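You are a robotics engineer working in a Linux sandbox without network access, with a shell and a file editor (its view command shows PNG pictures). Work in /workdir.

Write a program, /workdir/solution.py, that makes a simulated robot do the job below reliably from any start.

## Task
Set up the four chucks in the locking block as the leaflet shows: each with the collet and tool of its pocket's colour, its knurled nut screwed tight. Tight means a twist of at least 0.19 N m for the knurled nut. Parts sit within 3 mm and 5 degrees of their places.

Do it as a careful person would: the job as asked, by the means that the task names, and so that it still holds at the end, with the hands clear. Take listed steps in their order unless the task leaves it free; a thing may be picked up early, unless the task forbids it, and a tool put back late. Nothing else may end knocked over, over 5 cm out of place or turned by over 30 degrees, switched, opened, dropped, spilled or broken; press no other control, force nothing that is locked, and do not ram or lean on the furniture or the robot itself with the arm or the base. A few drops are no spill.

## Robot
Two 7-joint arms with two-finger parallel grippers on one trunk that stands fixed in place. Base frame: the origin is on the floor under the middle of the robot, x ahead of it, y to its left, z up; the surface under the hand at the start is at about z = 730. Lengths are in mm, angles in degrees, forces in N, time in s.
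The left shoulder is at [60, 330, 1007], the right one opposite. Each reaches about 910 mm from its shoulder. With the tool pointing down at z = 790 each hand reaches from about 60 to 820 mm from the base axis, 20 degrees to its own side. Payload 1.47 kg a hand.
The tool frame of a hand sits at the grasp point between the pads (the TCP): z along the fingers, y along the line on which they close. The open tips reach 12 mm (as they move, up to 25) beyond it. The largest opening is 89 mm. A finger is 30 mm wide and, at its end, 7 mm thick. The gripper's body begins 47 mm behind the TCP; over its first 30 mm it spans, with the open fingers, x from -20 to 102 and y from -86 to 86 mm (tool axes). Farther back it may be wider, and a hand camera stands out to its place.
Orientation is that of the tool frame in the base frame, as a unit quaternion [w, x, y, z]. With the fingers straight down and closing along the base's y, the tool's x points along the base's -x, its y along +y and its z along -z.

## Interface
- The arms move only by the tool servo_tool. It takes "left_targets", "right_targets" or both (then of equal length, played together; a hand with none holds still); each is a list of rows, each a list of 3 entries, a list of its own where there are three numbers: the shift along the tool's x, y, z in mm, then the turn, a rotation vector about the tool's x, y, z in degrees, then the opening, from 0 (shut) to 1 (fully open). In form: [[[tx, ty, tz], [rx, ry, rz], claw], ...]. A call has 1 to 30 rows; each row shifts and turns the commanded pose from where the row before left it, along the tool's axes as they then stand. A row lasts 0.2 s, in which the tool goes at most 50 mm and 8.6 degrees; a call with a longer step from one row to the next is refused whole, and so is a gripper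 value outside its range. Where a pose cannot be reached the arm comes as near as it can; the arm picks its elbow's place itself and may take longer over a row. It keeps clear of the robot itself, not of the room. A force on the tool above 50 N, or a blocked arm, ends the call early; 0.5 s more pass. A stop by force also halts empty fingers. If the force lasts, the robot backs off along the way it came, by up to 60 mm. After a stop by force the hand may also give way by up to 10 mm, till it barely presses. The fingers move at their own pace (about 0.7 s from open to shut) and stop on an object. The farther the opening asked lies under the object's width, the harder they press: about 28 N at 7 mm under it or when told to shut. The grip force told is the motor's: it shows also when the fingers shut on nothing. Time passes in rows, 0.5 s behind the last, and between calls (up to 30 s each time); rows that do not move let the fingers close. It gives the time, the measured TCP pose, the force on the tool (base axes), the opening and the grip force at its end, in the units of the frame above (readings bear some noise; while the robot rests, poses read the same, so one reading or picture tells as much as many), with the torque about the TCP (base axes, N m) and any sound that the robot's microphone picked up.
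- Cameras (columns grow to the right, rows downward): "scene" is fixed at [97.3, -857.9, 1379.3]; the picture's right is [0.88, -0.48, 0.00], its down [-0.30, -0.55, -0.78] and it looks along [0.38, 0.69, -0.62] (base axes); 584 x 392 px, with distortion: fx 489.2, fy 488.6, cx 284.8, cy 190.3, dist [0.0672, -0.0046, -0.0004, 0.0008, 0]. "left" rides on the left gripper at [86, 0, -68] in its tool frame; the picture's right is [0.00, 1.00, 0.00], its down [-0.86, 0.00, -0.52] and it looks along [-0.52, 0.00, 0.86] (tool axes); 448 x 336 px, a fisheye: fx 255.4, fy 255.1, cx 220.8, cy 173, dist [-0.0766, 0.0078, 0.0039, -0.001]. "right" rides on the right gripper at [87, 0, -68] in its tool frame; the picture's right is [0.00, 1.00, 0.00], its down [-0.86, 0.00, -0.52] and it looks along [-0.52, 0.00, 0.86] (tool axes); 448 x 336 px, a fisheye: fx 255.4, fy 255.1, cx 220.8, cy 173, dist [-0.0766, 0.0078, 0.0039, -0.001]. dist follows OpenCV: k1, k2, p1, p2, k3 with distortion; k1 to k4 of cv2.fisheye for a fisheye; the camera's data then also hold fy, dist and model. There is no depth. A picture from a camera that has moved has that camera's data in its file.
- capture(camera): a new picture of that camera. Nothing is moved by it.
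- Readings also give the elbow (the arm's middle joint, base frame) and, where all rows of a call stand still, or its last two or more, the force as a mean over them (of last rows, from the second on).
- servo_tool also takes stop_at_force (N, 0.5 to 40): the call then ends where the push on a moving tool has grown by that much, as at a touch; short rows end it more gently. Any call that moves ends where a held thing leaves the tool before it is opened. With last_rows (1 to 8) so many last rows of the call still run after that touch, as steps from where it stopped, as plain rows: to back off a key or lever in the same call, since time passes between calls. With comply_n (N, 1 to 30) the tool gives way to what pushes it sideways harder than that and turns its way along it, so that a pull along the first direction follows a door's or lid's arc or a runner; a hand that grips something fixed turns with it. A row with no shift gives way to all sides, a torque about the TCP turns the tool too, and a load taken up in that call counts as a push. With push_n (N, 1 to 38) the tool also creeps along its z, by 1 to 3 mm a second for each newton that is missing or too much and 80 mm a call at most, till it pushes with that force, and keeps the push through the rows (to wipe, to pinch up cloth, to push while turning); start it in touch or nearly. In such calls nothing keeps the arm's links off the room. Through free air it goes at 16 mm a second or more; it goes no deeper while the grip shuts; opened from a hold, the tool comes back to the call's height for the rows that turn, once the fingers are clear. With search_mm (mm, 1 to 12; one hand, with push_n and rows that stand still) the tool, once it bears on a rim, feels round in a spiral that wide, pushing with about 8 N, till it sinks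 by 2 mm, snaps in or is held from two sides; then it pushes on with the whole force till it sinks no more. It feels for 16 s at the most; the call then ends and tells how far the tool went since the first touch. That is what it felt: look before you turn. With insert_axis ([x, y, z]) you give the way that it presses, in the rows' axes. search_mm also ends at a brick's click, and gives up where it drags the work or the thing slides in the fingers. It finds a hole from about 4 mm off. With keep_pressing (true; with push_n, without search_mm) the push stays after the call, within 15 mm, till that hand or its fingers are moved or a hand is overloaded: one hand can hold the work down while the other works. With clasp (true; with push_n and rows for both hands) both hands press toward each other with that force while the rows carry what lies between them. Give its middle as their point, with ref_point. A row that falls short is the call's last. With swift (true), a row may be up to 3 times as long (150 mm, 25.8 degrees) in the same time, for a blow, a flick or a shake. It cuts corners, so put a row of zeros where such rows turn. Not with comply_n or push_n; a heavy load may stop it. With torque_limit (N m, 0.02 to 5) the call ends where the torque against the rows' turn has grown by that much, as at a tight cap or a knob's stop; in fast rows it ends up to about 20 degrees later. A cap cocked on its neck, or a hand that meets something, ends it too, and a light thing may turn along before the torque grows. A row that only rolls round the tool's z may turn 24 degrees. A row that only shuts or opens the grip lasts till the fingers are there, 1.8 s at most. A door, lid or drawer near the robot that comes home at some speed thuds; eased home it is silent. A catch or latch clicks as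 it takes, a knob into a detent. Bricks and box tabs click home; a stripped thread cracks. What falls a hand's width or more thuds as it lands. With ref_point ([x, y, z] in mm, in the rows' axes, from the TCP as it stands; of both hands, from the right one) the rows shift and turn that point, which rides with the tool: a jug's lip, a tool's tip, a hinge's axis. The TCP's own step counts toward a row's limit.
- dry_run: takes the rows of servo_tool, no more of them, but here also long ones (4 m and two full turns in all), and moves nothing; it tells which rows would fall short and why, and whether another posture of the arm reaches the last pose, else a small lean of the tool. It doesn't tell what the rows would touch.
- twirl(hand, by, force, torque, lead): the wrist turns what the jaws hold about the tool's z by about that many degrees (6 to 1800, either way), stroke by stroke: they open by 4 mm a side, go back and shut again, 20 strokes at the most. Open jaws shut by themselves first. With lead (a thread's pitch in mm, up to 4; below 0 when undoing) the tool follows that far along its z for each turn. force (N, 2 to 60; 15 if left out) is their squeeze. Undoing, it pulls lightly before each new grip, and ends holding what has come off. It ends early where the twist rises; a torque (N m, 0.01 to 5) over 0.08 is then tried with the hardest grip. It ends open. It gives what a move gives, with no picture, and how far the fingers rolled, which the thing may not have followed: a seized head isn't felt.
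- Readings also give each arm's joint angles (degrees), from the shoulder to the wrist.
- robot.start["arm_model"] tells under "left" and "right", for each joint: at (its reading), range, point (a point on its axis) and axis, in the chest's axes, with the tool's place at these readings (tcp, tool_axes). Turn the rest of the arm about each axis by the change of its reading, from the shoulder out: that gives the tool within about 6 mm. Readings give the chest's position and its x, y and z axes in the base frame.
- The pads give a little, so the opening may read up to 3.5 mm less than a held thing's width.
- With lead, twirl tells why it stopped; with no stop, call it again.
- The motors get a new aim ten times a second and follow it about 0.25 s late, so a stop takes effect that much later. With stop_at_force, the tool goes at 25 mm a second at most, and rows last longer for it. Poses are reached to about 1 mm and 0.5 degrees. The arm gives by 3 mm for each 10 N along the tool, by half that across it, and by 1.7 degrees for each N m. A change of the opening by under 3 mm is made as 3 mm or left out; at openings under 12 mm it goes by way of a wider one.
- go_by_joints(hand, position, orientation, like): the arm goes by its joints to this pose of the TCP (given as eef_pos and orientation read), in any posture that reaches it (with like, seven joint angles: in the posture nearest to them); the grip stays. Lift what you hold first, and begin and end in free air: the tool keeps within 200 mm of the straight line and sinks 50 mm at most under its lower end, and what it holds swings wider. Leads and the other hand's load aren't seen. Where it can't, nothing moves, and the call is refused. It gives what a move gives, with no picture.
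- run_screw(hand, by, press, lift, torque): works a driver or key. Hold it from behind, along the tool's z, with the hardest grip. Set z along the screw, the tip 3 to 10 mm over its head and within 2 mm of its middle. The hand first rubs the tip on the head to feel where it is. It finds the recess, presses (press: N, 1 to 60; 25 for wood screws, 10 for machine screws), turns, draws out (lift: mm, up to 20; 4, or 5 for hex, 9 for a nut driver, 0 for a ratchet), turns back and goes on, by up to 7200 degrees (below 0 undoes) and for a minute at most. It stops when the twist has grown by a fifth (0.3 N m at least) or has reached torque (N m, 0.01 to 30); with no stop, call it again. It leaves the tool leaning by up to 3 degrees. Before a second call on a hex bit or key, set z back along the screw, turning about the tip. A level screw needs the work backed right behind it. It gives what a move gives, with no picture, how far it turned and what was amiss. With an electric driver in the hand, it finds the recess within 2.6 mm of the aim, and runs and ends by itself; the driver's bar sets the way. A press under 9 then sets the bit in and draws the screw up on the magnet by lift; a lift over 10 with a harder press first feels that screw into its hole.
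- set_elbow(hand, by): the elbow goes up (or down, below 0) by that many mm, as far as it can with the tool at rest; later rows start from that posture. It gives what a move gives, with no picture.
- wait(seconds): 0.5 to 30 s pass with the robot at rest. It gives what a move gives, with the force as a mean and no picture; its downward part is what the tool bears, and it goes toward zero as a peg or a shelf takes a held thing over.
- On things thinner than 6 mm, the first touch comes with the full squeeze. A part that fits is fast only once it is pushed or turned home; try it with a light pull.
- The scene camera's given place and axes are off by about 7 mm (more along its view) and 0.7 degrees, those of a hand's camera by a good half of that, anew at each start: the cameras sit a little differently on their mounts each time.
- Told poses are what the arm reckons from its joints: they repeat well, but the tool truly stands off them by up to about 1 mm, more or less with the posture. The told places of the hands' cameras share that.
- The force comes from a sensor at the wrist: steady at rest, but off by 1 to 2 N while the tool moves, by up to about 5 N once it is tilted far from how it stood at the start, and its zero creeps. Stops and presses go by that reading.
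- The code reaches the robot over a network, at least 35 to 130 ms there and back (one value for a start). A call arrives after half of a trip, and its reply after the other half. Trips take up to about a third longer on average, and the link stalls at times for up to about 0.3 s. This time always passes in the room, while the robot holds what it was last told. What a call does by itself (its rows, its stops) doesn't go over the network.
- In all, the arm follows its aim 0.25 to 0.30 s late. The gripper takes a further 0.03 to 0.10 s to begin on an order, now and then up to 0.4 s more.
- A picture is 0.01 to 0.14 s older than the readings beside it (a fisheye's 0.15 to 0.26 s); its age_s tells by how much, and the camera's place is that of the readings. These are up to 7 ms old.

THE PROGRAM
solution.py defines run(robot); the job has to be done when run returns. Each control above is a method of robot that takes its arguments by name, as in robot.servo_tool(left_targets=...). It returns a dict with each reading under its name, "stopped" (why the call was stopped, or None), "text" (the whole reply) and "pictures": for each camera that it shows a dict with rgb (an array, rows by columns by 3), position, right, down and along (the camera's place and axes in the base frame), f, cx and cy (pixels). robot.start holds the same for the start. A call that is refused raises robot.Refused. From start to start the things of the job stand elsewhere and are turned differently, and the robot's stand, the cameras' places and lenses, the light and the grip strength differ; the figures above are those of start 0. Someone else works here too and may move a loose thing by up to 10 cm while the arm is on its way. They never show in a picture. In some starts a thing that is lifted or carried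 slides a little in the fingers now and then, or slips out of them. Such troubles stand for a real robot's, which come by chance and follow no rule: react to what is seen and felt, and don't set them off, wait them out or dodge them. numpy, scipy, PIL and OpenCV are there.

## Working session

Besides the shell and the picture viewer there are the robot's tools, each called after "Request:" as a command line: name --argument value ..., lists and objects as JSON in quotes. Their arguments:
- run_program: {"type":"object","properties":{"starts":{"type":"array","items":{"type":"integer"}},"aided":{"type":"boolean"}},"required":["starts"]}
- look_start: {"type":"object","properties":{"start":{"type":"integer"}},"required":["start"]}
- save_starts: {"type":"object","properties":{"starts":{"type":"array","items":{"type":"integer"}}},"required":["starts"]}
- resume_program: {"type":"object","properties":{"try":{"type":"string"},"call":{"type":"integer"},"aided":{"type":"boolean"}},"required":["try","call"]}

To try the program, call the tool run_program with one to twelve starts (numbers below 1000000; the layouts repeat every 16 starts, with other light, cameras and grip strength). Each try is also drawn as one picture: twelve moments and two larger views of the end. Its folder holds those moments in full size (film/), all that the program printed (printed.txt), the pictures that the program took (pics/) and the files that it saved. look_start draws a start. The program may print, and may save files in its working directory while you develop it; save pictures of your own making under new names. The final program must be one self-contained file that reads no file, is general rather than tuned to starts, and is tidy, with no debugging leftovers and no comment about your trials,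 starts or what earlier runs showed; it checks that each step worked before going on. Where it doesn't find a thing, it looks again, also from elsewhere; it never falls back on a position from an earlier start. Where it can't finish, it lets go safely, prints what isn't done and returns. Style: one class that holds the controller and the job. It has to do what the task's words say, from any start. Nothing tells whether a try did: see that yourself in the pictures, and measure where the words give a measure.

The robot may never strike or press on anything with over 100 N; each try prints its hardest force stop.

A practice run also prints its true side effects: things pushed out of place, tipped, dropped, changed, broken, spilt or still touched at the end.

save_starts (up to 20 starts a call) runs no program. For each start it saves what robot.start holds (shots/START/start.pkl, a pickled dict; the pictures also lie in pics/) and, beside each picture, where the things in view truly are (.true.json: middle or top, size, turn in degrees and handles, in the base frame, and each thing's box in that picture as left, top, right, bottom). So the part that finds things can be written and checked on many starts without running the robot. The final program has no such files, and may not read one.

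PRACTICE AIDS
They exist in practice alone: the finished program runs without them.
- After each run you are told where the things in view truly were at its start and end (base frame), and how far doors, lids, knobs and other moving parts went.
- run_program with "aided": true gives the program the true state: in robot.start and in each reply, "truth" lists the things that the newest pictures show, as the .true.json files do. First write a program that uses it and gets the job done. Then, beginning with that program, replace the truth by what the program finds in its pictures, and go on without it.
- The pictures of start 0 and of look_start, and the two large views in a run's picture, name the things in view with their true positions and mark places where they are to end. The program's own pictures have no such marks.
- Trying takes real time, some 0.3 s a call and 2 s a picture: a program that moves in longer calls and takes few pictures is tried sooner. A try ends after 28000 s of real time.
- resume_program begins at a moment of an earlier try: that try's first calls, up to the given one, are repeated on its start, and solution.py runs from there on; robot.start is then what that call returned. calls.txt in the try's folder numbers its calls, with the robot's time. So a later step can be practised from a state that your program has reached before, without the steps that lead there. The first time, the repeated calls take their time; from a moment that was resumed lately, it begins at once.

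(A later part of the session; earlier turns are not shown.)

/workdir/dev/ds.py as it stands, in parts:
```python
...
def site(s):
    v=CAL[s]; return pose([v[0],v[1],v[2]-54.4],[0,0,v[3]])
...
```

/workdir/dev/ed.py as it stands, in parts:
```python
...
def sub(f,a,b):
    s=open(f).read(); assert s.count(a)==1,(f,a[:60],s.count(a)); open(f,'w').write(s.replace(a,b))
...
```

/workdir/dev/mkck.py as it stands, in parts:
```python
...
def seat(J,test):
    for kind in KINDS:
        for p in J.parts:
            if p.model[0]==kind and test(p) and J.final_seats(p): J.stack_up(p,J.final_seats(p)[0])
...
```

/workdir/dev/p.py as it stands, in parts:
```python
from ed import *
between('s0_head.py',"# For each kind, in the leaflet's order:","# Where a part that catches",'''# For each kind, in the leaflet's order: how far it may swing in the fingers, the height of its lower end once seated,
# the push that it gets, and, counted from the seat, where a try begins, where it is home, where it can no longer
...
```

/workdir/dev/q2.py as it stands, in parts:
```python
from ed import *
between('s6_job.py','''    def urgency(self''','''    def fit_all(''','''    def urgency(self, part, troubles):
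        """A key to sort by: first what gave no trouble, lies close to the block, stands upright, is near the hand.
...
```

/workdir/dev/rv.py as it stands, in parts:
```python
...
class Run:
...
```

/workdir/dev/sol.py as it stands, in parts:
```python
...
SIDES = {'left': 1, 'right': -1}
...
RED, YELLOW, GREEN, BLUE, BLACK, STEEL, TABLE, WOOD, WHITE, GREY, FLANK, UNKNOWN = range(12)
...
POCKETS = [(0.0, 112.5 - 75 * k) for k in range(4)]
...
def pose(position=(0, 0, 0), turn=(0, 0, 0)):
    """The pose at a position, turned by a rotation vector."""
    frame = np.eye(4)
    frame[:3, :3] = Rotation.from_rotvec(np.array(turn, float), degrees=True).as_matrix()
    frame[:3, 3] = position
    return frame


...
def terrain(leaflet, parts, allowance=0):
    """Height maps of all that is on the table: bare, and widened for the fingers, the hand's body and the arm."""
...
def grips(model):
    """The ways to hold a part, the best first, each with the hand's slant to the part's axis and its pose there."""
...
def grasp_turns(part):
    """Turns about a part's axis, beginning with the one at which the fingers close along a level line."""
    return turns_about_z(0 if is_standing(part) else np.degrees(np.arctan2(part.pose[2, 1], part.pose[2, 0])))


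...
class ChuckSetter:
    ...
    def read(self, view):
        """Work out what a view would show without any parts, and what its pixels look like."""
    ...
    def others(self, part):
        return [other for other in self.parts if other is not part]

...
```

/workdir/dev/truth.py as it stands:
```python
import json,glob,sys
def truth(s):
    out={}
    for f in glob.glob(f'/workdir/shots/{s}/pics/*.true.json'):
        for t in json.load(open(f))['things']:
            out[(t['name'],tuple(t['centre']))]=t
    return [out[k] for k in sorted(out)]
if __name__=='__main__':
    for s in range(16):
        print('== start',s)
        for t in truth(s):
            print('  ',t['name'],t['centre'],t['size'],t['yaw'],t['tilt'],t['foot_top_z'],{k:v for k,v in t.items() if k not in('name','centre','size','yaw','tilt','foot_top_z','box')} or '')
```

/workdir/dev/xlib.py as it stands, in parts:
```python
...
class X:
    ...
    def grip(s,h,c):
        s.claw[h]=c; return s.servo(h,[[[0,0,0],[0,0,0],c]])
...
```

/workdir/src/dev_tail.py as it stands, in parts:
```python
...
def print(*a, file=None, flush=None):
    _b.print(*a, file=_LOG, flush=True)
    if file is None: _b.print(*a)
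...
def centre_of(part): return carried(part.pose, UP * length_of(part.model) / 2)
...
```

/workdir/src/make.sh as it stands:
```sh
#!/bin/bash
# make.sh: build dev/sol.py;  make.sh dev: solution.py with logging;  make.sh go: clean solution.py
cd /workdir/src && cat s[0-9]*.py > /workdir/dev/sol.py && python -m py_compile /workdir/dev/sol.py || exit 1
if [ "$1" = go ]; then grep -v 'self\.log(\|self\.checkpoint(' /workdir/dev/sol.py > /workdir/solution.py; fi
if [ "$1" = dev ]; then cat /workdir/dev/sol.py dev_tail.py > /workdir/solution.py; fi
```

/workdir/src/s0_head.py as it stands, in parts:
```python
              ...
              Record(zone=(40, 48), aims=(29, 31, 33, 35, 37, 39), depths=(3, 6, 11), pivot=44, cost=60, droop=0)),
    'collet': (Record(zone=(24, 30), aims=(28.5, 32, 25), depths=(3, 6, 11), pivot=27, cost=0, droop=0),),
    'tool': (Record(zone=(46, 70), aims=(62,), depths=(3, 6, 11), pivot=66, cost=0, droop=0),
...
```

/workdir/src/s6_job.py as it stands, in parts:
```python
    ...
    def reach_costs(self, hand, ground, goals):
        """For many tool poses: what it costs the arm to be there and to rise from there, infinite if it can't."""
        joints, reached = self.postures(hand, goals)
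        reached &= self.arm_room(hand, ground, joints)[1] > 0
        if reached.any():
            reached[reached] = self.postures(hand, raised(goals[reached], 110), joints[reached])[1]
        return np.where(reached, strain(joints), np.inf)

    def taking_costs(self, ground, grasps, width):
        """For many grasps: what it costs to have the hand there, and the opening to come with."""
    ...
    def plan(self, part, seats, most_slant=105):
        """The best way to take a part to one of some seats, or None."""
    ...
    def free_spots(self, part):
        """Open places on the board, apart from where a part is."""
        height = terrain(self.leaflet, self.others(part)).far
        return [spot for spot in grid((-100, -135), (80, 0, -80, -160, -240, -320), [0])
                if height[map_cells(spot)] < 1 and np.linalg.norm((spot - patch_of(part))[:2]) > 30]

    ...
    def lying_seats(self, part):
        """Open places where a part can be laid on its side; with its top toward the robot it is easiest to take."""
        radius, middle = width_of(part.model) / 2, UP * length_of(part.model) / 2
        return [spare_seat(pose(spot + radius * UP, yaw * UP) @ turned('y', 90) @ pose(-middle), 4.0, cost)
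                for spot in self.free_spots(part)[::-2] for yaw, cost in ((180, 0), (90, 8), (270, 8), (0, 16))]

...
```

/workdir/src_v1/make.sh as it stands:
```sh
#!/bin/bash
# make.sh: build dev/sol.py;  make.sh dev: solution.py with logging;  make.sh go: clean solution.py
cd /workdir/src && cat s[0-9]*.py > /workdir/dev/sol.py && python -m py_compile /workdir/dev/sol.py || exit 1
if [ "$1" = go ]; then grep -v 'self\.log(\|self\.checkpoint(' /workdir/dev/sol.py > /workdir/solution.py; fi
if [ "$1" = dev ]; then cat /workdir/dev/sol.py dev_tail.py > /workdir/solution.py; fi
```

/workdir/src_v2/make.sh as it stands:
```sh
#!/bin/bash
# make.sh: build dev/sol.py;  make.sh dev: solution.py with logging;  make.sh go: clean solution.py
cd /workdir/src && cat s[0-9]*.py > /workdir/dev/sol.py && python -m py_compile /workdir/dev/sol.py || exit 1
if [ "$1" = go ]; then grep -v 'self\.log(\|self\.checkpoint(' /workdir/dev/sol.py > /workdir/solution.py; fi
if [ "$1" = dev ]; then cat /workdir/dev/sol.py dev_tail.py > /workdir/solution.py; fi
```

View /workdir/dev/t.png

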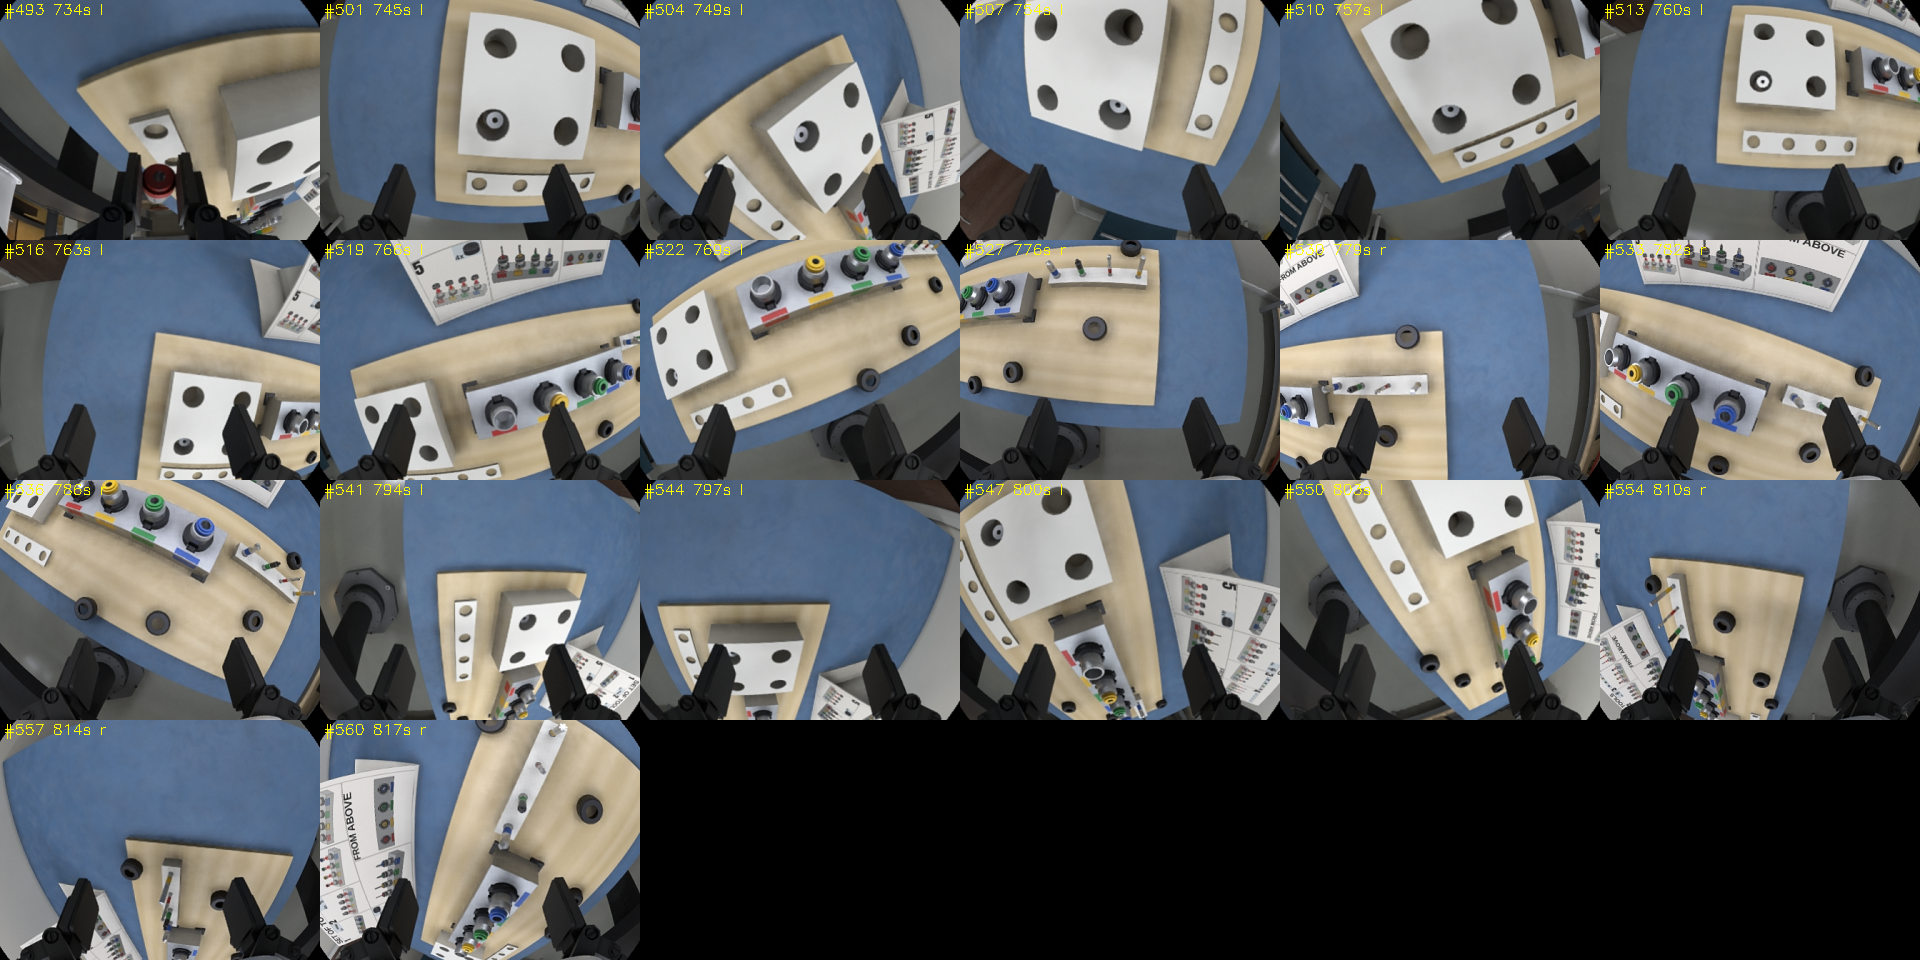

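```bash
cd /workdir/dev; export OMP_NUM_THREADS=1; grep -n "#10[89]\|#110\|#111" ../runs/028_start107/log.txt | cut -c1-260 | head -30; sed -n 1092,1106p ../runs/028_start107/calls.txt; echo; grep -n "SLIP\|Trouble\|nudge\|plan red collet\|found red collet\|Not done" ../runs/028_start102/log.txt | cut -c1-220 | head -40
```

```text
53:#110 t186 hold chuck: mv [0.2 0.1 0. ] rot [-0.1  0.   0.3] err [ 0.5 -0.   0.2] tilt 0.2/0 spin -0.1 0.62
54:#110 t186 shift chuck: [-0.4  0.1  0. ]
474:#1080 t1463 swept right [-0.0, -0.2, 0.5] [-0.3, -0.2, 0.1, 0.1, 0.4, 0.0, -0.4] [20.1, -45.9, -0.0, 167.9, -0.0, 58.0, -80.9]
475:#1083 t1466 swept right [-0.2, -0.1, -0.2] [-0.1, -0.1, 0.1, -0.0, 0.0, 0.1, -0.3] [22.3, -67.9, 0.0, 167.7, -0.0, 80.2, -138.7]
476:#1085 t1467 found nut: [-202. -367.    7.] err [-0.7 -0.1  0.4] tilt 23.9/24 0.67 796 1343
477:#1085 t1467 plan nut: at [-202.  -367.2    6.6] tilt 24 left cost 42 slant -15 open 61 -> [ 0.  37.5 93. ] True
478:#1087 t1474 swept right [-0.2, -0.5, 0.0] [1.1, 0.2, -1.0, -0.3, -0.3, 0.2, 0.3] [-53.5, -27.9, 0.0, 133.4, -0.0, 74.5, 1.5]
479:#1088 t1476 swept left [0.0, -1.6, -0.6] [-6.2, 0.3, 6.8, -0.3, -0.9, 0.3, 0.8] [9.6, 5.7, 0.1, 104.5, -5.0, 68.7, 39.4]
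480:#1089 t1479 swept left [1.0, 0.3, -0.1] [-0.3, 0.1, 0.3, -0.2, -0.1, 0.2, -0.1] [72.5, 39.2, 0.4, 75.7, -9.8, 62.8, 77.0]
481:#1092 t1482 track nut: mv [-0.5 -0.2 -0.1] rot [ 0.1  0.8 -0. ] err [-0.1 -0.4  0.1] tilt 24.7/24 0.62 1099 1362
482:#1096 t1486 track nut: mv [ 0.   0.  -0.1] rot [-0.2  0.4  0.1] err [-0.1 -0.4  0.2] tilt 25.1/24 0.62 979 1176
483:#1097 t1488 shut nut: w 40.8 g 28
484:#1100 t1490 hold nut: mv [-0.5  0.5 -0.4] rot [ 0.   0.3 -0.1] err [ 0.9 -0.7 -0.4] tilt 25.4/24 0.54
485:   #1101 STOP servo_tool: stopped in row 7 (left hand): the held thing left the tool; the commanded pose is now the measured one
486:   #1101 heard thud, thud
488:   #1102 heard thud, thud
489:#1102 t1496 swept left [0.3, -1.0, -0.2] [1.6, 0.2, -1.5, -0.3, -0.0, 0.2, 0.1] [9.7, 4.4, 0.4, 100.0, -5.0, 74.4, 38.9]
490:#1103 t1499 swept left [0.4, -0.1, 0.3] [-0.2, -0.0, 0.3, 0.0, -0.0, -0.0, -0.2] [-53.5, -27.9, 0.0, 133.4, 0.0, 74.5, 1.5]
491:#1104 t1501 swept right [0.0, 0.2, 0.0] [-0.2, -0.1, 0.4, 0.0, 0.1, 0.0, 0.2] [10.9, -44.9, 0.0, 167.5, -0.0, 57.5, -0.0]
492:#1107 t1505 swept right [-0.1, 0.4, 0.5] [-1.3, -0.3, 1.0, 0.1, 1.1, 0.0, -1.0] [1.6, -50.9, 0.0, 163.0, -0.0, 67.9, 80.7]
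493:#1110 t1510 swept right [0.1, -0.1, 0.0] [0.8, -0.1, -0.6, 0.0, -0.7, 0.1, 0.8] [20.3, -50.8, -0.0, 163.0, -0.0, 67.8, -80.7]
494:#1113 t1513 swept right [0.3, -0.1, -0.2] [0.9, -0.1, -1.0, 0.1, -0.8, -0.1, 0.9] [16.5, -61.5, 0.0, 167.1, -0.0, 74.4, -144.5]
495:#1116 t1518 swept right [0.6, -0.1, 0.4] [-1.6, 0.1, 1.7, -0.2, 0.9, 0.1, -0.4] [2.3, -16.3, 0.0, 148.1, 0.0, 18.2, -0.1]
496:#1119 t1522 swept right [0.4, -0.8, 0.9] [-4.3, -0.2, 4.2, 0.2, -0.3, -0.2, 0.4] [29.3, -2.3, 0.0, 133.9, 0.0, 18.4, -0.0]
1092 1482.1 s capture
1093 1483.0 s servo_tool
1094 1485.2 s servo_tool
1095 1486.3 s wait
1096 1486.3 s capture
1097 1488.2 s servo_tool
1098 1489.4 s servo_tool
1099 1490.4 s wait
1100 1490.5 s capture
1101 1493.3 s servo_tool
1102 1496.4 s go_by_joints
1103 1499.2 s go_by_joints
1104 1501.3 s go_by_joints
1105 1502.3 s wait
1106 1502.4 s capture

32:#89 t130 found red collet: [-181.  293.   18.] err [0.1 0.2 0.5] tilt 0.0/0 0.67 573 646
86:SLIP chuck [ 79.8 182.  151.4]
87:Trouble: simulated slip
104:SLIP chuck [112.7 359.4 173. ]
106:Trouble: simulated slip
194:SLIP collet [-157.7   -5.9  145.1]
196:Trouble: simulated slip
207:#449 t641 plan red collet: at [-181.   293.    17.4] tilt 0 left cost 3 slant 0 open 44 -> [  0.  112.5  76. ] True
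214:SLIP collet [-169.2  285.   126.7]
216:Trouble: simulated slip
231:#503 t712 found red collet: [-222.  285.    6.] err [0.  0.3 0.5] tilt 179.1/180 0.66 356 501
253:#548 t774 found red collet: [-222.  285.    5.] err [ 0.  -0.2 -0.3] tilt 179.9/180 0.67 406 548
255:#554 t795 nudge red collet: left -56.7 False False [-223.2  316.    16.7] [ 1.   0.1 -0. ] [ 0.1 -1.   0. ] [  2.4 -41.9   0. ] [  1.6 -38.6  -0.3]
261:#568 t819 found red collet: [-221.  249.    5.] err [-0.1  0.3 -0.3] tilt 179.7/180 0.71 471 596
264:#574 t828 found red collet: [-221.  249.    6.] err [-0.1  0.3 -0.3] tilt 179.6/180 0.70 424 555
270:#586 t847 found red collet: [-221.  249.    5.] err [-0.   0.4 -0.3] tilt 179.7/180 0.70 454 586
272:#593 t865 nudge red collet: left -51.3 False False [-242.6  270.6   16.9] [ 0.7  0.7 -0. ] [ 0.7 -0.7  0. ] [ 29.3 -30.1   0. ] [ 23.  -23.2  -0. ]
278:#607 t886 found red collet: [-201.  225.    5.] err [-0.5 -0.2 -0.3] tilt 179.3/180 0.69 474 649
281:#613 t896 found red collet: [-201.  225.    5.] err [-0.5 -0.2 -0.3] tilt 179.5/180 0.71 470 640
287:#625 t914 found red collet: [-201.  225.    5.] err [-0.6 -0.2 -0.4] tilt 179.9/180 0.70 417 624
289:#631 t932 nudge red collet: left 8.4 False False [-215.7  254.7   16.7] [ 1.   0.1 -0. ] [ 0.1 -1.   0. ] [  3.7 -35.8   0. ] [  3.2 -33.3   0.2]
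305:#671 t988 found red collet: [-202.  194.    6.] at [-202.4  194.1    6.1] tilt 179 0.67 468 616
313:#685 t1011 found red collet: [-202.  194.    5.] at [-202.4  194.3    5.5] tilt 180 0.69 440 630
314:Trouble: no hand can get at the red collet
340:#733 t1080 found red collet: [-202.  194.    6.] at [-202.4  194.3    5.6] tilt 180 0.70 456 642
341:Trouble: no hand can get at the red collet
347:#745 t1097 found red collet: [-202.  194.    5.] at [-202.3  194.2    5.3] tilt 180 0.73 488 641
349:#751 t1112 nudge red collet: left 13.2 False False [-223.3  219.2   16.7] [ 0.9  0.4 -0. ] [ 0.4 -0.9  0. ] [  7.4 -19.7   0. ] [  6.2 -16.6   0.5]
365:#792 t1167 found red collet: [-202.  178.    6.] err [-0.2 -0.2  0.7] tilt 179.0/180 0.68 424 590
373:#806 t1189 found red collet: [-202.  178.    5.] err [-0.4 -0.3 -0.4] tilt 179.6/180 0.71 447 629
374:Trouble: no hand can get at the red collet
380:#818 t1206 found red collet: [-202.  178.    5.] err [-0.5 -0.3 -0.3] tilt 179.8/180 0.71 473 637
381:Trouble: no hand can get at the red collet
387:#830 t1227 found red collet: [-202.  178.    5.] err [-0.4 -0.4 -0.6] tilt 179.9/180 0.71 431 640
388:Trouble: no hand can get at the red collet
394:#842 t1249 found red collet: [-202.  178.    5.] err [-0.4 -0.3 -0.3] tilt 179.7/180 0.71 446 641
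395:Trouble: no hand can get at the red collet
401:#854 t1270 found red collet: [-202.  178.    6.] err [-0.3 -0.3 -0.1] tilt 179.7/180 0.72 437 641
402:Trouble: no hand can get at the red collet
408:#866 t1292 found red collet: [-202.  178.    6.] err [-0.4 -0.4 -0.2] tilt 179.7/180 0.73 453 641
```

```bash
cd /workdir/dev; export OMP_NUM_THREADS=1; python odd.py 028_start100 028_start101 028_start104 | grep -v " found \| seen " | cut -c1-170 | head -150
```

```text
===== 028_start100
SLIP chuck [63.5 152.2 133.3]
Trouble: simulated slip
SLIP chuck [96.5 51.1 130.4]
Trouble: simulated slip
#211 t330 plan chuck: at [175.6 387.4 10.2] tilt 80 left cost 33 slant 75 open 65 -> [0. -37.5 11. ] False
#294 t462 plan chuck: at [148.8 130. 11.9] tilt 93 left cost 165 slant -90 open 52 -> [-50. 330. 3.1] False
#321 t508 down chuck: (0, 0, 0) 17.8
SLIP collet [-17.9 129. 145.8]
Trouble: simulated slip
#451 t693 plan red collet: at [-31.2 146. 65.5] tilt 83 left cost 32 slant 45 open 44 -> [0. 112.5 76. ] True
SLIP collet [-24.5 137.1 164.1]
Trouble: simulated slip
#499 t784 nudge red collet: left -35.6 True False [-62.5 191.6 50.4] [-0.3 -1. -0. ] [-0.3 -1. 0. ] [-8.2 -28.8 -2.5] [-1.7 -12.3 -3.2]
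#519 t828 nudge red collet: left -47.0 True False [-68.2 190.5 50. ] [0.3 1. -0. ] [-0.3 -1. 0. ] [-8.2 -28.8 -2.5] [-4.7 -22.6 -3.2]
#551 t885 plan red collet: at [-74.8 155.9 11.4] tilt 83 left cost 65 slant -90 open 44 -> [0. 112.5 76. ] True
 #566 STOP go_by_joints: stopped (left hand): the held thing left the tool; the commanded pose is now the measured one
 #566 heard thud
Trouble: a move ended early: stopped (left hand): the held thing left the tool; the commanded pose is now the measured one
#597 t965 nudge red collet: left -48.8 False False [-38. 184. 26.4] [-0.2 1. -0. ] [-1. -0.2 0. ] [-41.1 -8.6 0. ] [-38.7 -8.2 0.3]
#727 t1146 plan red collet: at [-107.4 188.6 11. ] tilt 83 right cost 61 slant -60 open 33 -> [-82.8 80. 12.5] False
#768 t1213 plan red collet: at [-96.8 82.5 11.3] tilt 84 left cost 33 slant -75 open 44 -> [0. 112.5 76. ] True
SLIP tool [65.8 -237.8 99. ]
Trouble: simulated slip
#861 t1360 nudge red tool: right -38.1 True False [72.1 -167.1 32.8] [1. 0. -0.] [1. 0. 0.] [30. 1.2 -2.5] [18.1 0.2 -2.5]
#882 t1402 nudge red tool: right -44.6 True False [73.1 -158.1 32.9] [1. 0. -0.] [1. 0. 0.] [30. 0.8 -2.5] [25.4 0.5 -2.6]
#896 t1425 plan red tool: at [94.3 -184.5 3. ] tilt 90 left cost 59 slant -90 open 15 -> [0. 112.5 76. ] True
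#902 t1437 track red tool: mv [0. 0. 0.] rot [-0. -0. 0.] err [-28.6 -56.8 0.5] tilt 90.0/90 0.00 -485.30 494
Trouble: the red tool is no longer where it was
SLIP tool [17.3 4.8 168.1]
Trouble: simulated slip
#957 t1523 plan yellow tool: at [-24.3 11. 58.1] tilt 90 left cost 57 slant -90 open 17 -> [0. 37.5 76. ] True
#1087 t1697 plan red tool: at [123.1 -130.3 3. ] tilt 90 left cost 54 slant -90 open 15 -> [0. 112.5 76. ] True
#1201 t1857 down nut: (0, 0, 0) 5.7
#1207 t1863 down nut: (-1.5, 0, 0) 5.4
#1212 t1868 down nut: (1.5, 0, 0) 5.6
#1216 t1874 down nut: (0, 1.4, 0) 0.4
All four chucks are set up and their nuts are tight.
real 1699 s
===== 028_start101
 #115 STOP go_by_joints: stopped (left hand): the held thing left the tool; the commanded pose is now the measured one
Trouble: a move ended early: stopped (left hand): the held thing left the tool; the commanded pose is now the measured one
#144 t233 plan chuck: at [-94.4 111.8 20.6] tilt 75 left cost 59 slant 75 open 54 -> [0. 112.5 11. ] False
SLIP chuck [-42.5 103.9 150.2]
Trouble: simulated slip
SLIP chuck [-32.2 82.7 134.1]
Trouble: simulated slip
#315 t466 plan chuck: at [-138.6 134.1 23. ] tilt 90 left cost 40 slant 75 open 65 -> [0. 112.5 11. ] False
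#341 t514 down chuck: (0, 0, 0) 2.1
#394 t580 plan chuck: at [-102. 193.7 22.7] tilt 82 left cost 112 slant 90 open 51 -> [-88.8 -160. 22.9] False
#431 t641 plan chuck: at [-135. -165.1 22.5] tilt 90 left cost 49 slant 75 open 65 -> [0. -37.5 11. ] False
#456 t701 down chuck: (0, 0, 0) 10.0
SLIP collet [1.1 185. 140.8]
 #520 heard thud
Trouble: simulated slip
SLIP collet [-131.8 -39.5 145.5]
 #631 heard thud
Trouble: simulated slip
#660 t951 plan yellow collet: at [-153.8 -45.1 11.9] tilt 82 right cost 40 slant 75 open 44 -> [0. 37.5 76. ] True
#689 t997 down yellow collet: (0, 0, 0) 6.0
#693 t1001 check yellow collet: mv [2.1 0.4 -0.7] rot [-0. -0.2 -0. ] err [-1.4 0.5 2.8] tilt 0.2/0 0.52 77 109
#740 t1063 plan red tool: at [40. -306. 46.] tilt 0 right cost 23 slant -30 open 26 -> [0. 112.5 76. ] True
SLIP tool [78.9 -142.5 135.5]
Trouble: simulated slip
#787 t1128 plan red tool: at [48.7 -176.5 2.9] tilt 90 right cost 84 slant -90 open 15 -> [-89. -160. 3.] False
#808 t1154 down red tool: (0, 0, 0) 2.4
SLIP tool [59. -243.8 153.5]
Trouble: simulated slip
#913 t1290 shift blue tool: [0.8 -1.1 0. ]
#937 t1323 plan red tool: at [-133.9 -160.1 2.8] tilt 90 right cost 52 slant -90 open 15 -> [0. 112.5 76. ] True
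#958 t1353 hold red tool: mv [0. 0.1 0. ] rot [-0. -0. -0.1] err [-1. 0.7 0.2] tilt 0.0/3 0.64
#958 t1353 shift red tool: [1.4 -0.8 0. ]
#967 t1363 down red tool: (0, 0, 0) 33.6
#969 t1364 hold red tool: mv [0. 0. 0.] rot [-0. -0. -0.1] err [-1.2 1.3 0.4] tilt 0.3/3 0.75
#975 t1370 down red tool: (-1.5, 0, 0) 33.8
#980 t1376 down red tool: (1.5, 0, 0) 33.6
#988 t1384 down red tool: (0, 1.4, 0) 33.7
#992 t1388 down red tool: (0, -1.4, 0) 33.9
#996 t1393 down red tool: (-3, 0, 0) 33.8
#1004 t1400 down red tool: (3, 0, 0) 32.8
#1008 t1405 down red tool: (-1.7, 1.5, 0) 33.8
#1016 t1413 down red tool: (1.7, -1.5, 0) 33.5
#1021 t1418 down red tool: (-1.7, -1.5, 0) 33.8
#1025 t1423 down red tool: (1.7, 1.5, 0) 33.8
#1029 t1427 down red tool: (-4.5, 0, 0) 33.8
#1036 t1438 down red tool: (4.5, 0, 0) -0.2
#1076 t1511 nudge yellow tool: right -46.2 True False [110.7 -175.3 33. ] [1. 0.2 0.1] [-1. -0.2 0. ] [-29.3 -6.3 -2.5] [-21.8 -4.7 -1. ]
#1092 t1535 plan yellow tool: at [89.1 -165.6 3.9] tilt 90 right cost 51 slant -90 open 17 -> [0. 37.5 76. ] True
#1107 t1556 refused right [21.9, 48.0, -2.5, 46.8, 2.0, 85.3, 97.9] [36.9, 41.4, -1.3, 73.9, -59.4, 74.5, 30.6]
#1113 t1570 shift yellow tool: [1.1 -0. 0. ]
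#1119 t1577 down yellow tool: (0, 0, 0) 31.8
#1125 t1583 down yellow tool: (-1.5, 0, 0) 33.4
#1130 t1593 down yellow tool: (1.5, 0, 0) -0.7
#1173 t1656 down nut: (0, 0, 0) 3.5
#1180 t1663 down nut: (-1.5, 0, 0) 0.0
#1184 t1667 check nut: mv [0.2 -0.1 -1.7] rot [-0.1 0.5 -0. ] err [0.2 -1.3 1.6] tilt 0.5/0 0.49 543 1065
SLIP nut [-101.1 -45.4 198. ]
 #1209 heard thud
Trouble: simulated slip
SLIP nut [105.3 -241.4 195.4]
 #1249 heard thud
Trouble: simulated slip
#1321 t1838 shift nut: [1.3 0.4 0. ]
#1330 t1852 down nut: (0, 0, 0) 5.3
#1332 t1853 hold nut: mv [0.1 0. 0.1] rot [0. -0. 0.] err [0.1 1.6 1.8] tilt 0.4/3 0.42
#1337 t1860 down nut: (-1.5, 0, 0) 0.7
#1341 t1864 check nut: mv [0.3 -0. -2.5] rot [-0.1 0.6 -0. ] err [0.6 1.6 3.1] tilt 0.6/0 0.50 437 1116
#1389 t2000 twirl nut: the twist at the wrist rose to the torque asked for 1031.0 126.8
#1430 t2291 twirl nut: the twist at the wrist rose to the torque asked for 1055.0 125.8
All four chucks are set up and their nuts are tight.
real 1684 s
===== 028_start104
#100 t191 plan chuck: at [-75.7 165. 21.5] tilt 74 right cost 115 slant -45 open 41 -> [0. -112.5 6. ] True
#107 t209 track chuck: mv [0.2 0.4 0.1] rot [0.4 -0.3 -0.1] err [-2.5 2. 0.3] tilt 73.6/74 spin -56.8 0.55 2398 2800
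SLIP chuck [-59.8 142.3 137.9]
 #117 heard thud
Trouble: simulated slip
#223 t369 plan chuck: at [178.2 487.1 9.5] tilt 74 left cost 33 slant -15 open 65 -> [0. -37.5 11. ] False
#249 t420 down chuck: (0, 0, 0) 4.8
#300 t501 plan chuck: at [-99.2 174.7 21.2] tilt 74 left cost 49 slant -30 open 65 -> [0. -37.5 11. ] False
#327 t554 down chuck: (0, 0, 0) 7.8
SLIP chuck [-0.6 -38.8 136.5]
Trouble: simulated slip
SLIP collet [106.5 109.2 143.6]
 #468 heard thud
Trouble: simulated slip
SLIP collet [-14.2 136.7 175.6]
 #505 heard thud
Trouble: simulated slip
#537 t876 nudge blue collet: left -59.7 True False [-51.4 173.5 51.7] [0.9 -0.4 -0. ] [-0.9 0.4 0. ] [-26.9 13.3 -2.5] [-18.2 10.1 -4.2]
#569 t926 plan blue collet: at [-87.4 176.4 11.2] tilt 83 left cost 47 slant 75 open 44 -> [-135. 80. 0.] False
#577 t940 track blue collet: mv [0. 0. 0.] rot [0. 0. 0.] err [1. 0. 0.4] tilt 82.8/82 0.00 0.00 0.00
Trouble: the blue collet is no longer where it was
#627 t1019 plan red collet: at [112.3 84.8 11.4] tilt 83 right cost 33 slant -15 open 44 -> [0. 112.5 76. ] True
#634 t1035 track red collet: mv [0.1 0.1 0.1] rot [0.2 -0.1 -0. ] err [-2.5 2.4 0.3] tilt 83.1/82 0.75 753 807
#637 t1039 track red collet: mv [0.2 0.2 -0.1] rot [0.2 -0.1 -0.1] err [-2.3 2.4 0.5] tilt 83.0/82 0.70 754 804
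#641 t1044 hold red collet: mv [-0.3 0.1 -1.1] rot [-0. 0.1 0.1] err [-2.4 2.2 1.2] tilt 82.9/82 0.62
#652 t1060 down red collet: (0, 0, 0) 5.8
#670 t1087 plan blue collet: at [-87.3 176.4 11.1] tilt 82 right cost 61 slant 75 open 44 -> [-100. 0. 0.] False
#687 t1116 hold blue collet: mv [-0. 0.1 -0. ] rot [-0. -0. -0.3] err [-2.4 0.9 0.6] tilt 82.8/82 0.55
#698 t1133 down blue collet: (0, 0, 0) 4.5
#800 t1262 shift yellow tool: [1.1 0.1 0. ]
SLIP tool [40.2 -236.1 175.4]
 #837 heard thud
Trouble: simulated slip
SLIP nut [-139.3 -100.4 201.4]
 #946 heard thud
Trouble: simulated slip
#970 t1493 track nut: mv [0. 0. 0.] rot [0. 0. 0.] err [-28.1 84.9 0.3] tilt 0.0/0 0.00 -1394.00 1394
Trouble: the nut is no longer where it was
```

```bash
cd /workdir/dev; export OMP_NUM_THREADS=1; ls ../runs/028_start102/ | head -40; cat ds.py | head -30; cat n7.py
```

```text
calls.txt
ck_0089.pkl
ck_0127.pkl
ck_0163.pkl
ck_0203.pkl
ck_0239.pkl
ck_0285.pkl
ck_0326.pkl
ck_0366.pkl
ck_0407.pkl
ck_0442.pkl
ck_0503.pkl
ck_0535.pkl
ck_0555.pkl
ck_0574.pkl
ck_0594.pkl
ck_0613.pkl
ck_0632.pkl
ck_0671.pkl
ck_0685.pkl
ck_0719.pkl
ck_0733.pkl
ck_0752.pkl
ck_0792.pkl
ck_0806.pkl
ck_0818.pkl
ck_0830.pkl
ck_0842.pkl
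ck_0854.pkl
ck_0866.pkl
ck_0885.pkl
ck_0924.pkl
ck_0955.pkl
ck_0992.pkl
ck_1031.pkl
ck_1068.pkl
ck_1118.pkl
ck_1128.pkl
ck_1159.pkl
ck_1192.pkl
# offline access to saved pictures
import sys,glob,json,pickle,re,numpy as np
sys.path.insert(0,'/workdir/dev')
from cam import load_pic
from truth import truth
import sol
from sol import *
np.set_printoptions(suppress=True,linewidth=200,precision=2)
def rundir(s): return f'/workdir/runs/012_start{s}' if s in (1,2,3,4) else f'/workdir/runs/013_start{s}'
def start(s): return pickle.load(open(f'/workdir/shots/{s}/start.pkl','rb'))
CAL=pickle.load(open('/workdir/dev/cal16.pkl','rb'))
CAMT=np.eye(4); CAMT[:3,:3]=np.array([[0,1,0],[-0.857,0,-0.5155],[-0.5155,0,0.857]]).T; CAMT[:3,3]=[86.6,0,-68.5]
def site(s):
    v=CAL[s]; return pose([v[0],v[1],v[2]-54.4],[0,0,v[3]])
def views(s):
    v=CAL[s]; out=[]
    for h,hand in enumerate(('left','right')):
        for f in sorted(glob.glob(rundir(s)+f'/pics/*_{hand}.png')):
            w=make_view(hand,load_pic(f),0 if s in (1,2,3,4) and '000_' not in f else 88.8)
            c=v[9+6*h:15+6*h]; w.eye=inverse(site(s))@w.mount@pose(c[:3],c[3:])
            w.clear=clear_pixels(w,inverse(site(s))@w.mount@inverse(CAMT),3); w.file=f
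            out.append(w)
    return out
TOOLN={'twist drill':0,'reamer':1,'edge finder':2,'spot drill':3}
def model_of(n):
    if n=='collet chuck': return ('chuck',None)
    if n=='knurled nut': return ('nut',None)
    if n in TOOLN: return ('tool',TOOLN[n])
    if n.endswith(' collet'): return ('collet',COLOURS.index(n.split()[0]))
def true_parts(s,S=None):
# coverage of the planner for dropped parts, also tight against walls; nudges are played through
from rv import *
import glob,time,collections
kind=sys.argv[1]; rnd=np.random.default_rng(int(sys.argv[2])); N=int(sys.argv[3]); runs=sorted(glob.glob('/workdir/runs/023*')); C=collections.Counter()
def free(q,J,p):
    sk=carried(q.pose,skin_of(p.model)); low=sk[:,2].min(); c=sk.mean(0)
    H=ndimage.grey_closing(fixture_map(),21) if 0 else fixture_map()
    return height_over_fixtures(sk)>-0.1 and not any(coincide(q,o) for o in J.others(p)) and table_map()[map_cells(sk)].all() and all(J.could_be_at(x) for x in sk[::50]) and abs(H[map_cells(c)]-low)<1 and abs(HC[map_cells(c)]-low)<1
HC=np.full(MAP_SHAPE,TABLE_TOP); X,Y=(np.indices(MAP_SHAPE).T*MAP_CELL+MAP_CORNER).T
for x0,x1,y0,y1,top,_,_ in FIXTURES: HC[(X>=x0)&(X<=x1)&(Y>=y0)&(Y<=y1)&(HC<top)]=top
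while sum(C.values())<N:
    d=rnd.choice(runs); J=Run(d,kind).J; J.failures=[]; J.nudges=[]
    p=rnd.choice([p for p in J.parts if p.model[0]==kind]); yaw=rnd.uniform(0,360)
    wall=rnd.random()<.5
    if wall and rnd.random()<.7: yaw=90*rnd.integers(4)+rnd.normal()*3
    tilt={'chuck':rnd.choice([100,76]),'collet':83,'tool':90,'nut':rnd.choice([90,180,0])}[kind]
    goal=np.append(POCKETS[p.model[1] if p.model[1] is not None else rnd.integers(4)],0); f=rnd.uniform(0,1)**1.5
    c=patch_of(p)*(1-f)+f*goal+np.append(rnd.normal(size=2)*45,0)
    q=new_part(p.model,c,carried(turned('z',yaw)@turned('y',tilt),UP)); q.pose[2,3]-=height_over_fixtures(carried(q.pose,skin_of(p.model)))
    if not free(q,J,p): continue
    if wall:
        step=carried(turned('z',90*rnd.integers(4)),(1,0,0))
        for k in range(60):
            t=moved(q,pose(step)@q.pose)
            if not free(t,J,p): break
            q=t
        else: continue
        if height_over_fixtures(carried(t.pose,skin_of(p.model)))>-0.1: continue
    p.pose=q.pose; p.slots_known=kind=='chuck'; out=[]; res='loop'; at=centre_of(p).round(); t=time.time(); ax=q.pose[:3,2].round(1)
    J.parked={'right'}
    for o in sorted([o for o in J.parts if o.model[0]==kind and o is not p],key=lambda o:rnd.random())[:rnd.integers(4)]:
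        seats=J.final_seats(o); J.stack_up(o,seats[rnd.integers(len(seats))])
    if any(coincide(p,o) for o in J.others(p)): continue
    nud=0
    for k in range(12):
        m=J.plan_for(p)
        if m is None:
            s=J.plan_nudge(p)
            if s is None:
                rest=[o for o in J.parts if o.model[0]==kind and o is not p and not o.seated]
                if rest: J.stack_up(rest[0],J.final_seats(rest[0])[0]); out.append('other'); continue
                res='NONE'; pickle.dump((J,p),open('/tmp/none_%s_%d.pkl'%(kind,C['NONE']),'wb')); break
            nud+=1; J.failures.append(s); J.nudges.append((patch_of(p),s.course.ahead)); s.rolls=s.course.rolls; s.ahead=s.course.ahead; length=min(1.6*max(s.overlap+3,1.6),s.course.way)/2 if s.rolls else np.linalg.norm((s.last-s.grasp)[:3,3])-12
            out.append('%s(%d,%d)%.0f'%('roll' if s.rolls else 'PUSH',*s.ahead[:2].round(),length)); p.pose=pose(s.ahead*length)@p.pose; p.pose[2,3]-=height_over_fixtures(carried(p.pose,skin_of(p.model)*(.9,.9,1))); continue
        out.append('%s%s c%.0f s%d'%('' if m.part is p else 'clear ',m.hand[0],m.cost,m.grip.slant))
        if m.seat.final: res='ok%d'%(k+1-nud)+'n'*(nud>0); break
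        m.part.pose=m.seat.pose
    C[res]+=1
    if res[:2]!='ok' or k>3 or 'PUSH' in str(out): print(d[-11:],'site',J.site['left'][:2,3].round(),p.model,'at',at,'axis',ax,res,*out,'%.0fs'%(time.time()-t),flush=True)
print(kind,dict(C))
```

```bash
cd /workdir/dev; export OMP_NUM_THREADS=1; sh ../src/make.sh >/dev/null 2>&1; cat > w1.py <<'E'
from rv import *
J=Run('028_start102','0535').J
p=[p for p in J.parts if p.model==('collet',RED)][0]; print(centre_of(p),p.pose[:3,2],J.site['left'][:3,3])
ground=terrain(J.leaflet,J.others(p)); turns=grasp_turns(p)
seen=set()
for g in grips(p.model):
    if abs(g.slant)>=105:
        G=p.pose@turns@g.frame; t,o=J.taking_costs(ground,G,g.width)
        r={h:(t+J.reach_costs(h,ground,G)).min() for h in SIDES} if np.isfinite(t).any() else None
        if (g.slant,r is None) not in seen: print(g.slant,round(g.cost),np.isfinite(t).sum(),r)
        seen.add((g.slant,r is None))
print(len(J.lying_seats(p)),len(J.free_spots(p)),J.free_spots(p))
print(sorted({g.slant for g in grips(p.model)}))
E
python w1.py
```

```text
[-222.23  285.34    5.57] [-0.01  0.01 -1.  ] [ 539.1  -120.23  741.24]
-105 35 0 None
105 35 0 None
-120 40 0 None
120 40 0 None
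-135 45 0 None
135 45 0 None
-120 47 10 {'left': np.float64(inf), 'right': np.float64(19.8626556266408)}
-135 50 18 {'left': np.float64(19.090464590345324), 'right': np.float64(15.632469408844138)}
-150 50 0 None
150 50 0 None
-150 51 7 {'left': np.float64(22.696214330555687), 'right': np.float64(13.68009534364731)}
150 51 4 {'left': np.float64(16.516807199576313), 'right': np.float64(24.058902640738793)}
-165 55 0 None
165 55 0 None
-165 56 10 {'left': np.float64(13.61567121328655), 'right': np.float64(8.467206818572983)}
165 56 10 {'left': np.float64(4.702766633565514), 'right': np.float64(7.91729027939847)}
180 60 10 {'left': np.float64(7.093226232195147), 'right': np.float64(8.366325746636983)}
180 60 0 None
12 6 [array([-100.,   80.,    0.]), array([-100.,  -80.,    0.]), array([-100., -320.,    0.]), array([-135.,   80.,    0.]), array([-135.,  -80.,    0.]), array([-135., -320.,    0.])]
[-165, -150, -135, -120, -105, -90, -75, -60, -45, -30, -15, 0, 15, 30, 45, 60, 75, 90, 105, 120, 135, 150, 165, 180]
```

```bash
cd /workdir/dev; export OMP_NUM_THREADS=1; cat >> w1.py <<'E'
for drop in (4,6,8,10,14):
    S=J.lying_seats(p)
    for s in S: s.drop=drop
    m=J.plan(p,S,150); print(drop,m and (m.cost,m.hand,m.grip.slant,m.seat.pose[:3,3],m.seat.pose[:3,2]))
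    m=J.plan(p,S,180); print('  ',drop,m and (m.cost,m.hand,m.grip.slant,m.seat.pose[:3,3],m.seat.pose[:3,2]))
E
python w1.py | tail -10
```

```text
4 None
   4 None
6 (np.float64(81.2353914791007), 'right', -120, array([-117.8, -320. ,   12.5]), array([-1.,  0.,  0.]))
   6 (np.float64(81.2353914791007), 'right', -120, array([-117.8, -320. ,   12.5]), array([-1.,  0.,  0.]))
8 (np.float64(81.2353914791007), 'right', -120, array([-117.8, -320. ,   12.5]), array([-1.,  0.,  0.]))
   8 (np.float64(81.2353914791007), 'right', -120, array([-117.8, -320. ,   12.5]), array([-1.,  0.,  0.]))
10 (np.float64(81.2353914791007), 'right', -120, array([-117.8, -320. ,   12.5]), array([-1.,  0.,  0.]))
   10 (np.float64(81.2353914791007), 'right', -120, array([-117.8, -320. ,   12.5]), array([-1.,  0.,  0.]))
14 (np.float64(81.2353914791007), 'right', -120, array([-117.8, -320. ,   12.5]), array([-1.,  0.,  0.]))
   14 (np.float64(81.2353914791007), 'right', -120, array([-117.8, -320. ,   12.5]), array([-1.,  0.,  0.]))
```

```bash
cd /workdir/dev; export OMP_NUM_THREADS=1; python - <<'E'
s=open('n7.py').read()
s=s.replace("    goal=np.append(POCKETS","    if len(sys.argv)>4: tilt=float(sys.argv[4])\n    goal=np.append(POCKETS")
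open('n7.py','w').write(s)
E
(timeout 500 python n7.py collet 1 30 180 > /tmp/a1.txt 2>&1 &) ; timeout 500 python n7.py nut 1 30 180 > /tmp/a2.txt 2>&1; sleep 20; cat /tmp/a1.txt /tmp/a2.txt
```

```text
023_start13 site [589. -70.] ('collet', 3) at [  10. -196.   17.] axis [ 0.  0. -1.] loop r c73 s180 PUSH(0,1)30 PUSH(0,1)30 PUSH(0,1)30 PUSH(1,0)30 PUSH(0,1)30 PUSH(0,1)30 PUSH(0,1)30 PUSH(0,1)30 PUSH(0,1)30 PUSH(0,1)30 PUSH(0,1)30 40s
023_start12 site [540. -71.] ('collet', 2) at [-114.   49.   17.] axis [ 0. -0. -1.] loop PUSH(-1,-1)30 clear l c4 s0 PUSH(1,-1)30 clear l c5 s0 PUSH(-1,-1)30 PUSH(1,-1)30 PUSH(-1,-1)30 PUSH(1,-1)30 clear l c6 s0 clear r c8 s0 PUSH(1,-1)30 PUSH(-1,-1)30 40s
023_start13 site [589. -70.] ('collet', 3) at [ -75. -153.   17.] axis [-0.  0. -1.] ok3n l c61 s-120 PUSH(0,1)30 PUSH(0,1)30 PUSH(-1,0)30 PUSH(0,1)30 PUSH(-1,0)30 PUSH(0,1)30 PUSH(-1,0)30 l c80 s150 r c39 s75 45s
023_start12 site [540. -71.] ('collet', 2) at [-100.   23.   17.] axis [ 0. -0. -1.] loop PUSH(-1,1)30 PUSH(-1,-1)30 clear l c4 s0 PUSH(-1,1)30 PUSH(-1,1)30 PUSH(1,1)30 PUSH(1,1)30 PUSH(1,1)30 PUSH(1,1)30 PUSH(-1,1)27 PUSH(-1,1)9 r c87 s-120 45s
023_start12 site [540. -71.] ('collet', 3) at [ 85. 136.  17.] axis [-0. -0. -1.] loop l c61 s150 clear l c5 s0 PUSH(-1,0)30 PUSH(0,1)30 PUSH(0,1)30 PUSH(0,1)30 PUSH(1,0)30 PUSH(0,1)30 PUSH(0,1)30 PUSH(0,1)30 PUSH(0,1)30 other 38s
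023_start12 site [540. -71.] ('collet', 2) at [-34.  -6.  71.] axis [-0.  0. -1.] loop l c66 s180 clear l c5 s0 PUSH(-1,0)30 PUSH(0,1)30 PUSH(0,1)30 PUSH(0,1)30 PUSH(1,0)30 PUSH(0,1)30 PUSH(0,1)30 PUSH(0,1)30 PUSH(0,1)30 other 43s
023_start20 site [488.  30.] ('collet', 2) at [ -54. -103.   17.] axis [-0.  0. -1.] loop l c73 s180 PUSH(0,-1)30 PUSH(0,-1)30 clear l c8 s0 PUSH(0,-1)30 PUSH(0,-1)30 PUSH(0,-1)30 clear l c4 s0 PUSH(0,-1)30 PUSH(0,-1)30 PUSH(0,-1)30 clear l c6 s0 40s
023_start13 site [589. -70.] ('nut', None) at [   4. -179.   11.] axis [ 0. -0. -1.] ok3n PUSH(1,0)9 r c66 s-120 r c51 s-45 l c2 s0 14s
nut {'ok3': 29, 'ok3n': 1}
```

```bash
cd /workdir/dev; export OMP_NUM_THREADS=1; pkill -f n7.py; python - <<'E'
from ed import *
sub('s0_head.py',"aims=(28.5, 32, 25),","aims=(28.5, 32, 25, 21),")
sub('s6_job.py',"@ pose(-middle), 4.0, cost)","@ pose(-middle), 6.0, cost)")
E
sh ../src/make.sh; cat ../src/make.sh; python w1.py | tail -10; (timeout 400 python n7.py collet 1 20 180 > /tmp/a1.txt 2>&1 &) ; timeout 400 python n7.py collet 2 20 180 > /tmp/a2.txt 2>&1; sleep 10; cat /tmp/a1.txt /tmp/a2.txt
```

```text
#!/bin/bash
# make.sh: build dev/sol.py;  make.sh dev: solution.py with logging;  make.sh go: clean solution.py
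cd /workdir/src && cat s[0-9]*.py > /workdir/dev/sol.py && python -m py_compile /workdir/dev/sol.py || exit 1
if [ "$1" = go ]; then grep -v 'self\.log(\|self\.checkpoint(' /workdir/dev/sol.py > /workdir/solution.py; fi
if [ "$1" = dev ]; then cat /workdir/dev/sol.py dev_tail.py > /workdir/solution.py; fi
4 None
   4 (np.float64(105.58571459904104), 'right', 165, array([-135. , -337.2,   12.5]), array([0., 1., 0.]))
6 (np.float64(76.94270800268777), 'right', -120, array([-117.8, -320. ,   12.5]), array([-1.,  0.,  0.]))
   6 (np.float64(76.94270800268777), 'right', -120, array([-117.8, -320. ,   12.5]), array([-1.,  0.,  0.]))
8 (np.float64(76.94270800268777), 'right', -120, array([-117.8, -320. ,   12.5]), array([-1.,  0.,  0.]))
   8 (np.float64(76.94270800268777), 'right', -120, array([-117.8, -320. ,   12.5]), array([-1.,  0.,  0.]))
10 (np.float64(76.94270800268777), 'right', -120, array([-117.8, -320. ,   12.5]), array([-1.,  0.,  0.]))
   10 (np.float64(76.94270800268777), 'right', -120, array([-117.8, -320. ,   12.5]), array([-1.,  0.,  0.]))
14 (np.float64(76.94270800268777), 'right', -120, array([-117.8, -320. ,   12.5]), array([-1.,  0.,  0.]))
   14 (np.float64(76.94270800268777), 'right', -120, array([-117.8, -320. ,   12.5]), array([-1.,  0.,  0.]))
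023_start12 site [540. -71.] ('collet', 2) at [-114.   49.   17.] axis [ 0. -0. -1.] loop PUSH(-1,-1)30 clear l c4 s0 PUSH(1,-1)30 clear l c5 s0 PUSH(-1,-1)30 PUSH(1,-1)30 PUSH(-1,-1)30 PUSH(1,-1)30 clear l c6 s0 clear r c8 s0 PUSH(1,-1)30 PUSH(-1,-1)30 51s
023_start13 site [589. -70.] ('collet', 1) at [-133. -159.   17.] axis [ 0. -0. -1.] ok4n PUSH(0,-1)30 clear r c6 s0 PUSH(1,0)30 PUSH(0,-1)30 PUSH(0,-1)30 l c57 s-120 r c68 s-120 r c41 s-90 33s
023_start14 site [490.  29.] ('collet', 3) at [-121.   31.   17.] axis [-0.  0. -1.] loop PUSH(-1,-1)30 PUSH(1,-1)30 PUSH(-1,-1)30 PUSH(1,-1)30 PUSH(-1,-1)30 PUSH(1,-1)30 PUSH(-1,-1)30 PUSH(-1,-1)30 clear l c20 s-15 PUSH(1,-1)30 PUSH(-1,-1)30 PUSH(1,-1)30 70s
023_start15 site [ 639. -121.] ('collet', 3) at [-90.  38.  17.] axis [ 0.  0. -1.] loop clear l c27 s30 clear l c3 s0 PUSH(-1,0)30 clear r c16 s0 PUSH(0,-1)30 PUSH(0,-1)30 clear r c9 s0 PUSH(1,0)30 PUSH(0,-1)30 PUSH(0,-1)30 PUSH(1,0)30 clear r c5 s0 50s
023_start22 site [ 540. -121.] ('collet', 1) at [-121.   89.   17.] axis [-0.  0. -1.] loop PUSH(-1,-1)30 clear l c2 s0 PUSH(1,-1)30 PUSH(-1,-1)30 PUSH(1,-1)30 PUSH(-1,-1)30 clear l c1 s0 PUSH(1,-1)30 PUSH(1,-1)30 PUSH(-1,-1)30 PUSH(1,-1)30 PUSH(-1,-1)30 53s
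023_start21 site [640.  79.] ('collet', 2) at [-128.  -70.   17.] axis [ 0. -0. -1.] loop clear l c5 s0 PUSH(0,1)30 PUSH(1,0)30 PUSH(0,1)30 clear l c4 s0 PUSH(0,1)30 PUSH(0,1)30 PUSH(1,0)30 PUSH(0,1)30 PUSH(1,0)30 PUSH(0,1)30 PUSH(1,0)30 66s
023_start21 site [640.  79.] ('collet', 0) at [  2. 168.  17.] axis [ 0. -0. -1.] NONE PUSH(1,0)9 5s
023_start14 site [490.  29.] ('collet', 0) at [-109.  382.   17.] axis [-0.  0. -1.] ok3n clear l c4 s0 PUSH(0,-1)24 PUSH(1,0)24 l c86 s135 r c41 s75 14s
collet {'ok2': 7, 'ok3': 8, 'loop': 3, 'NONE': 1, 'ok3n': 1}
```

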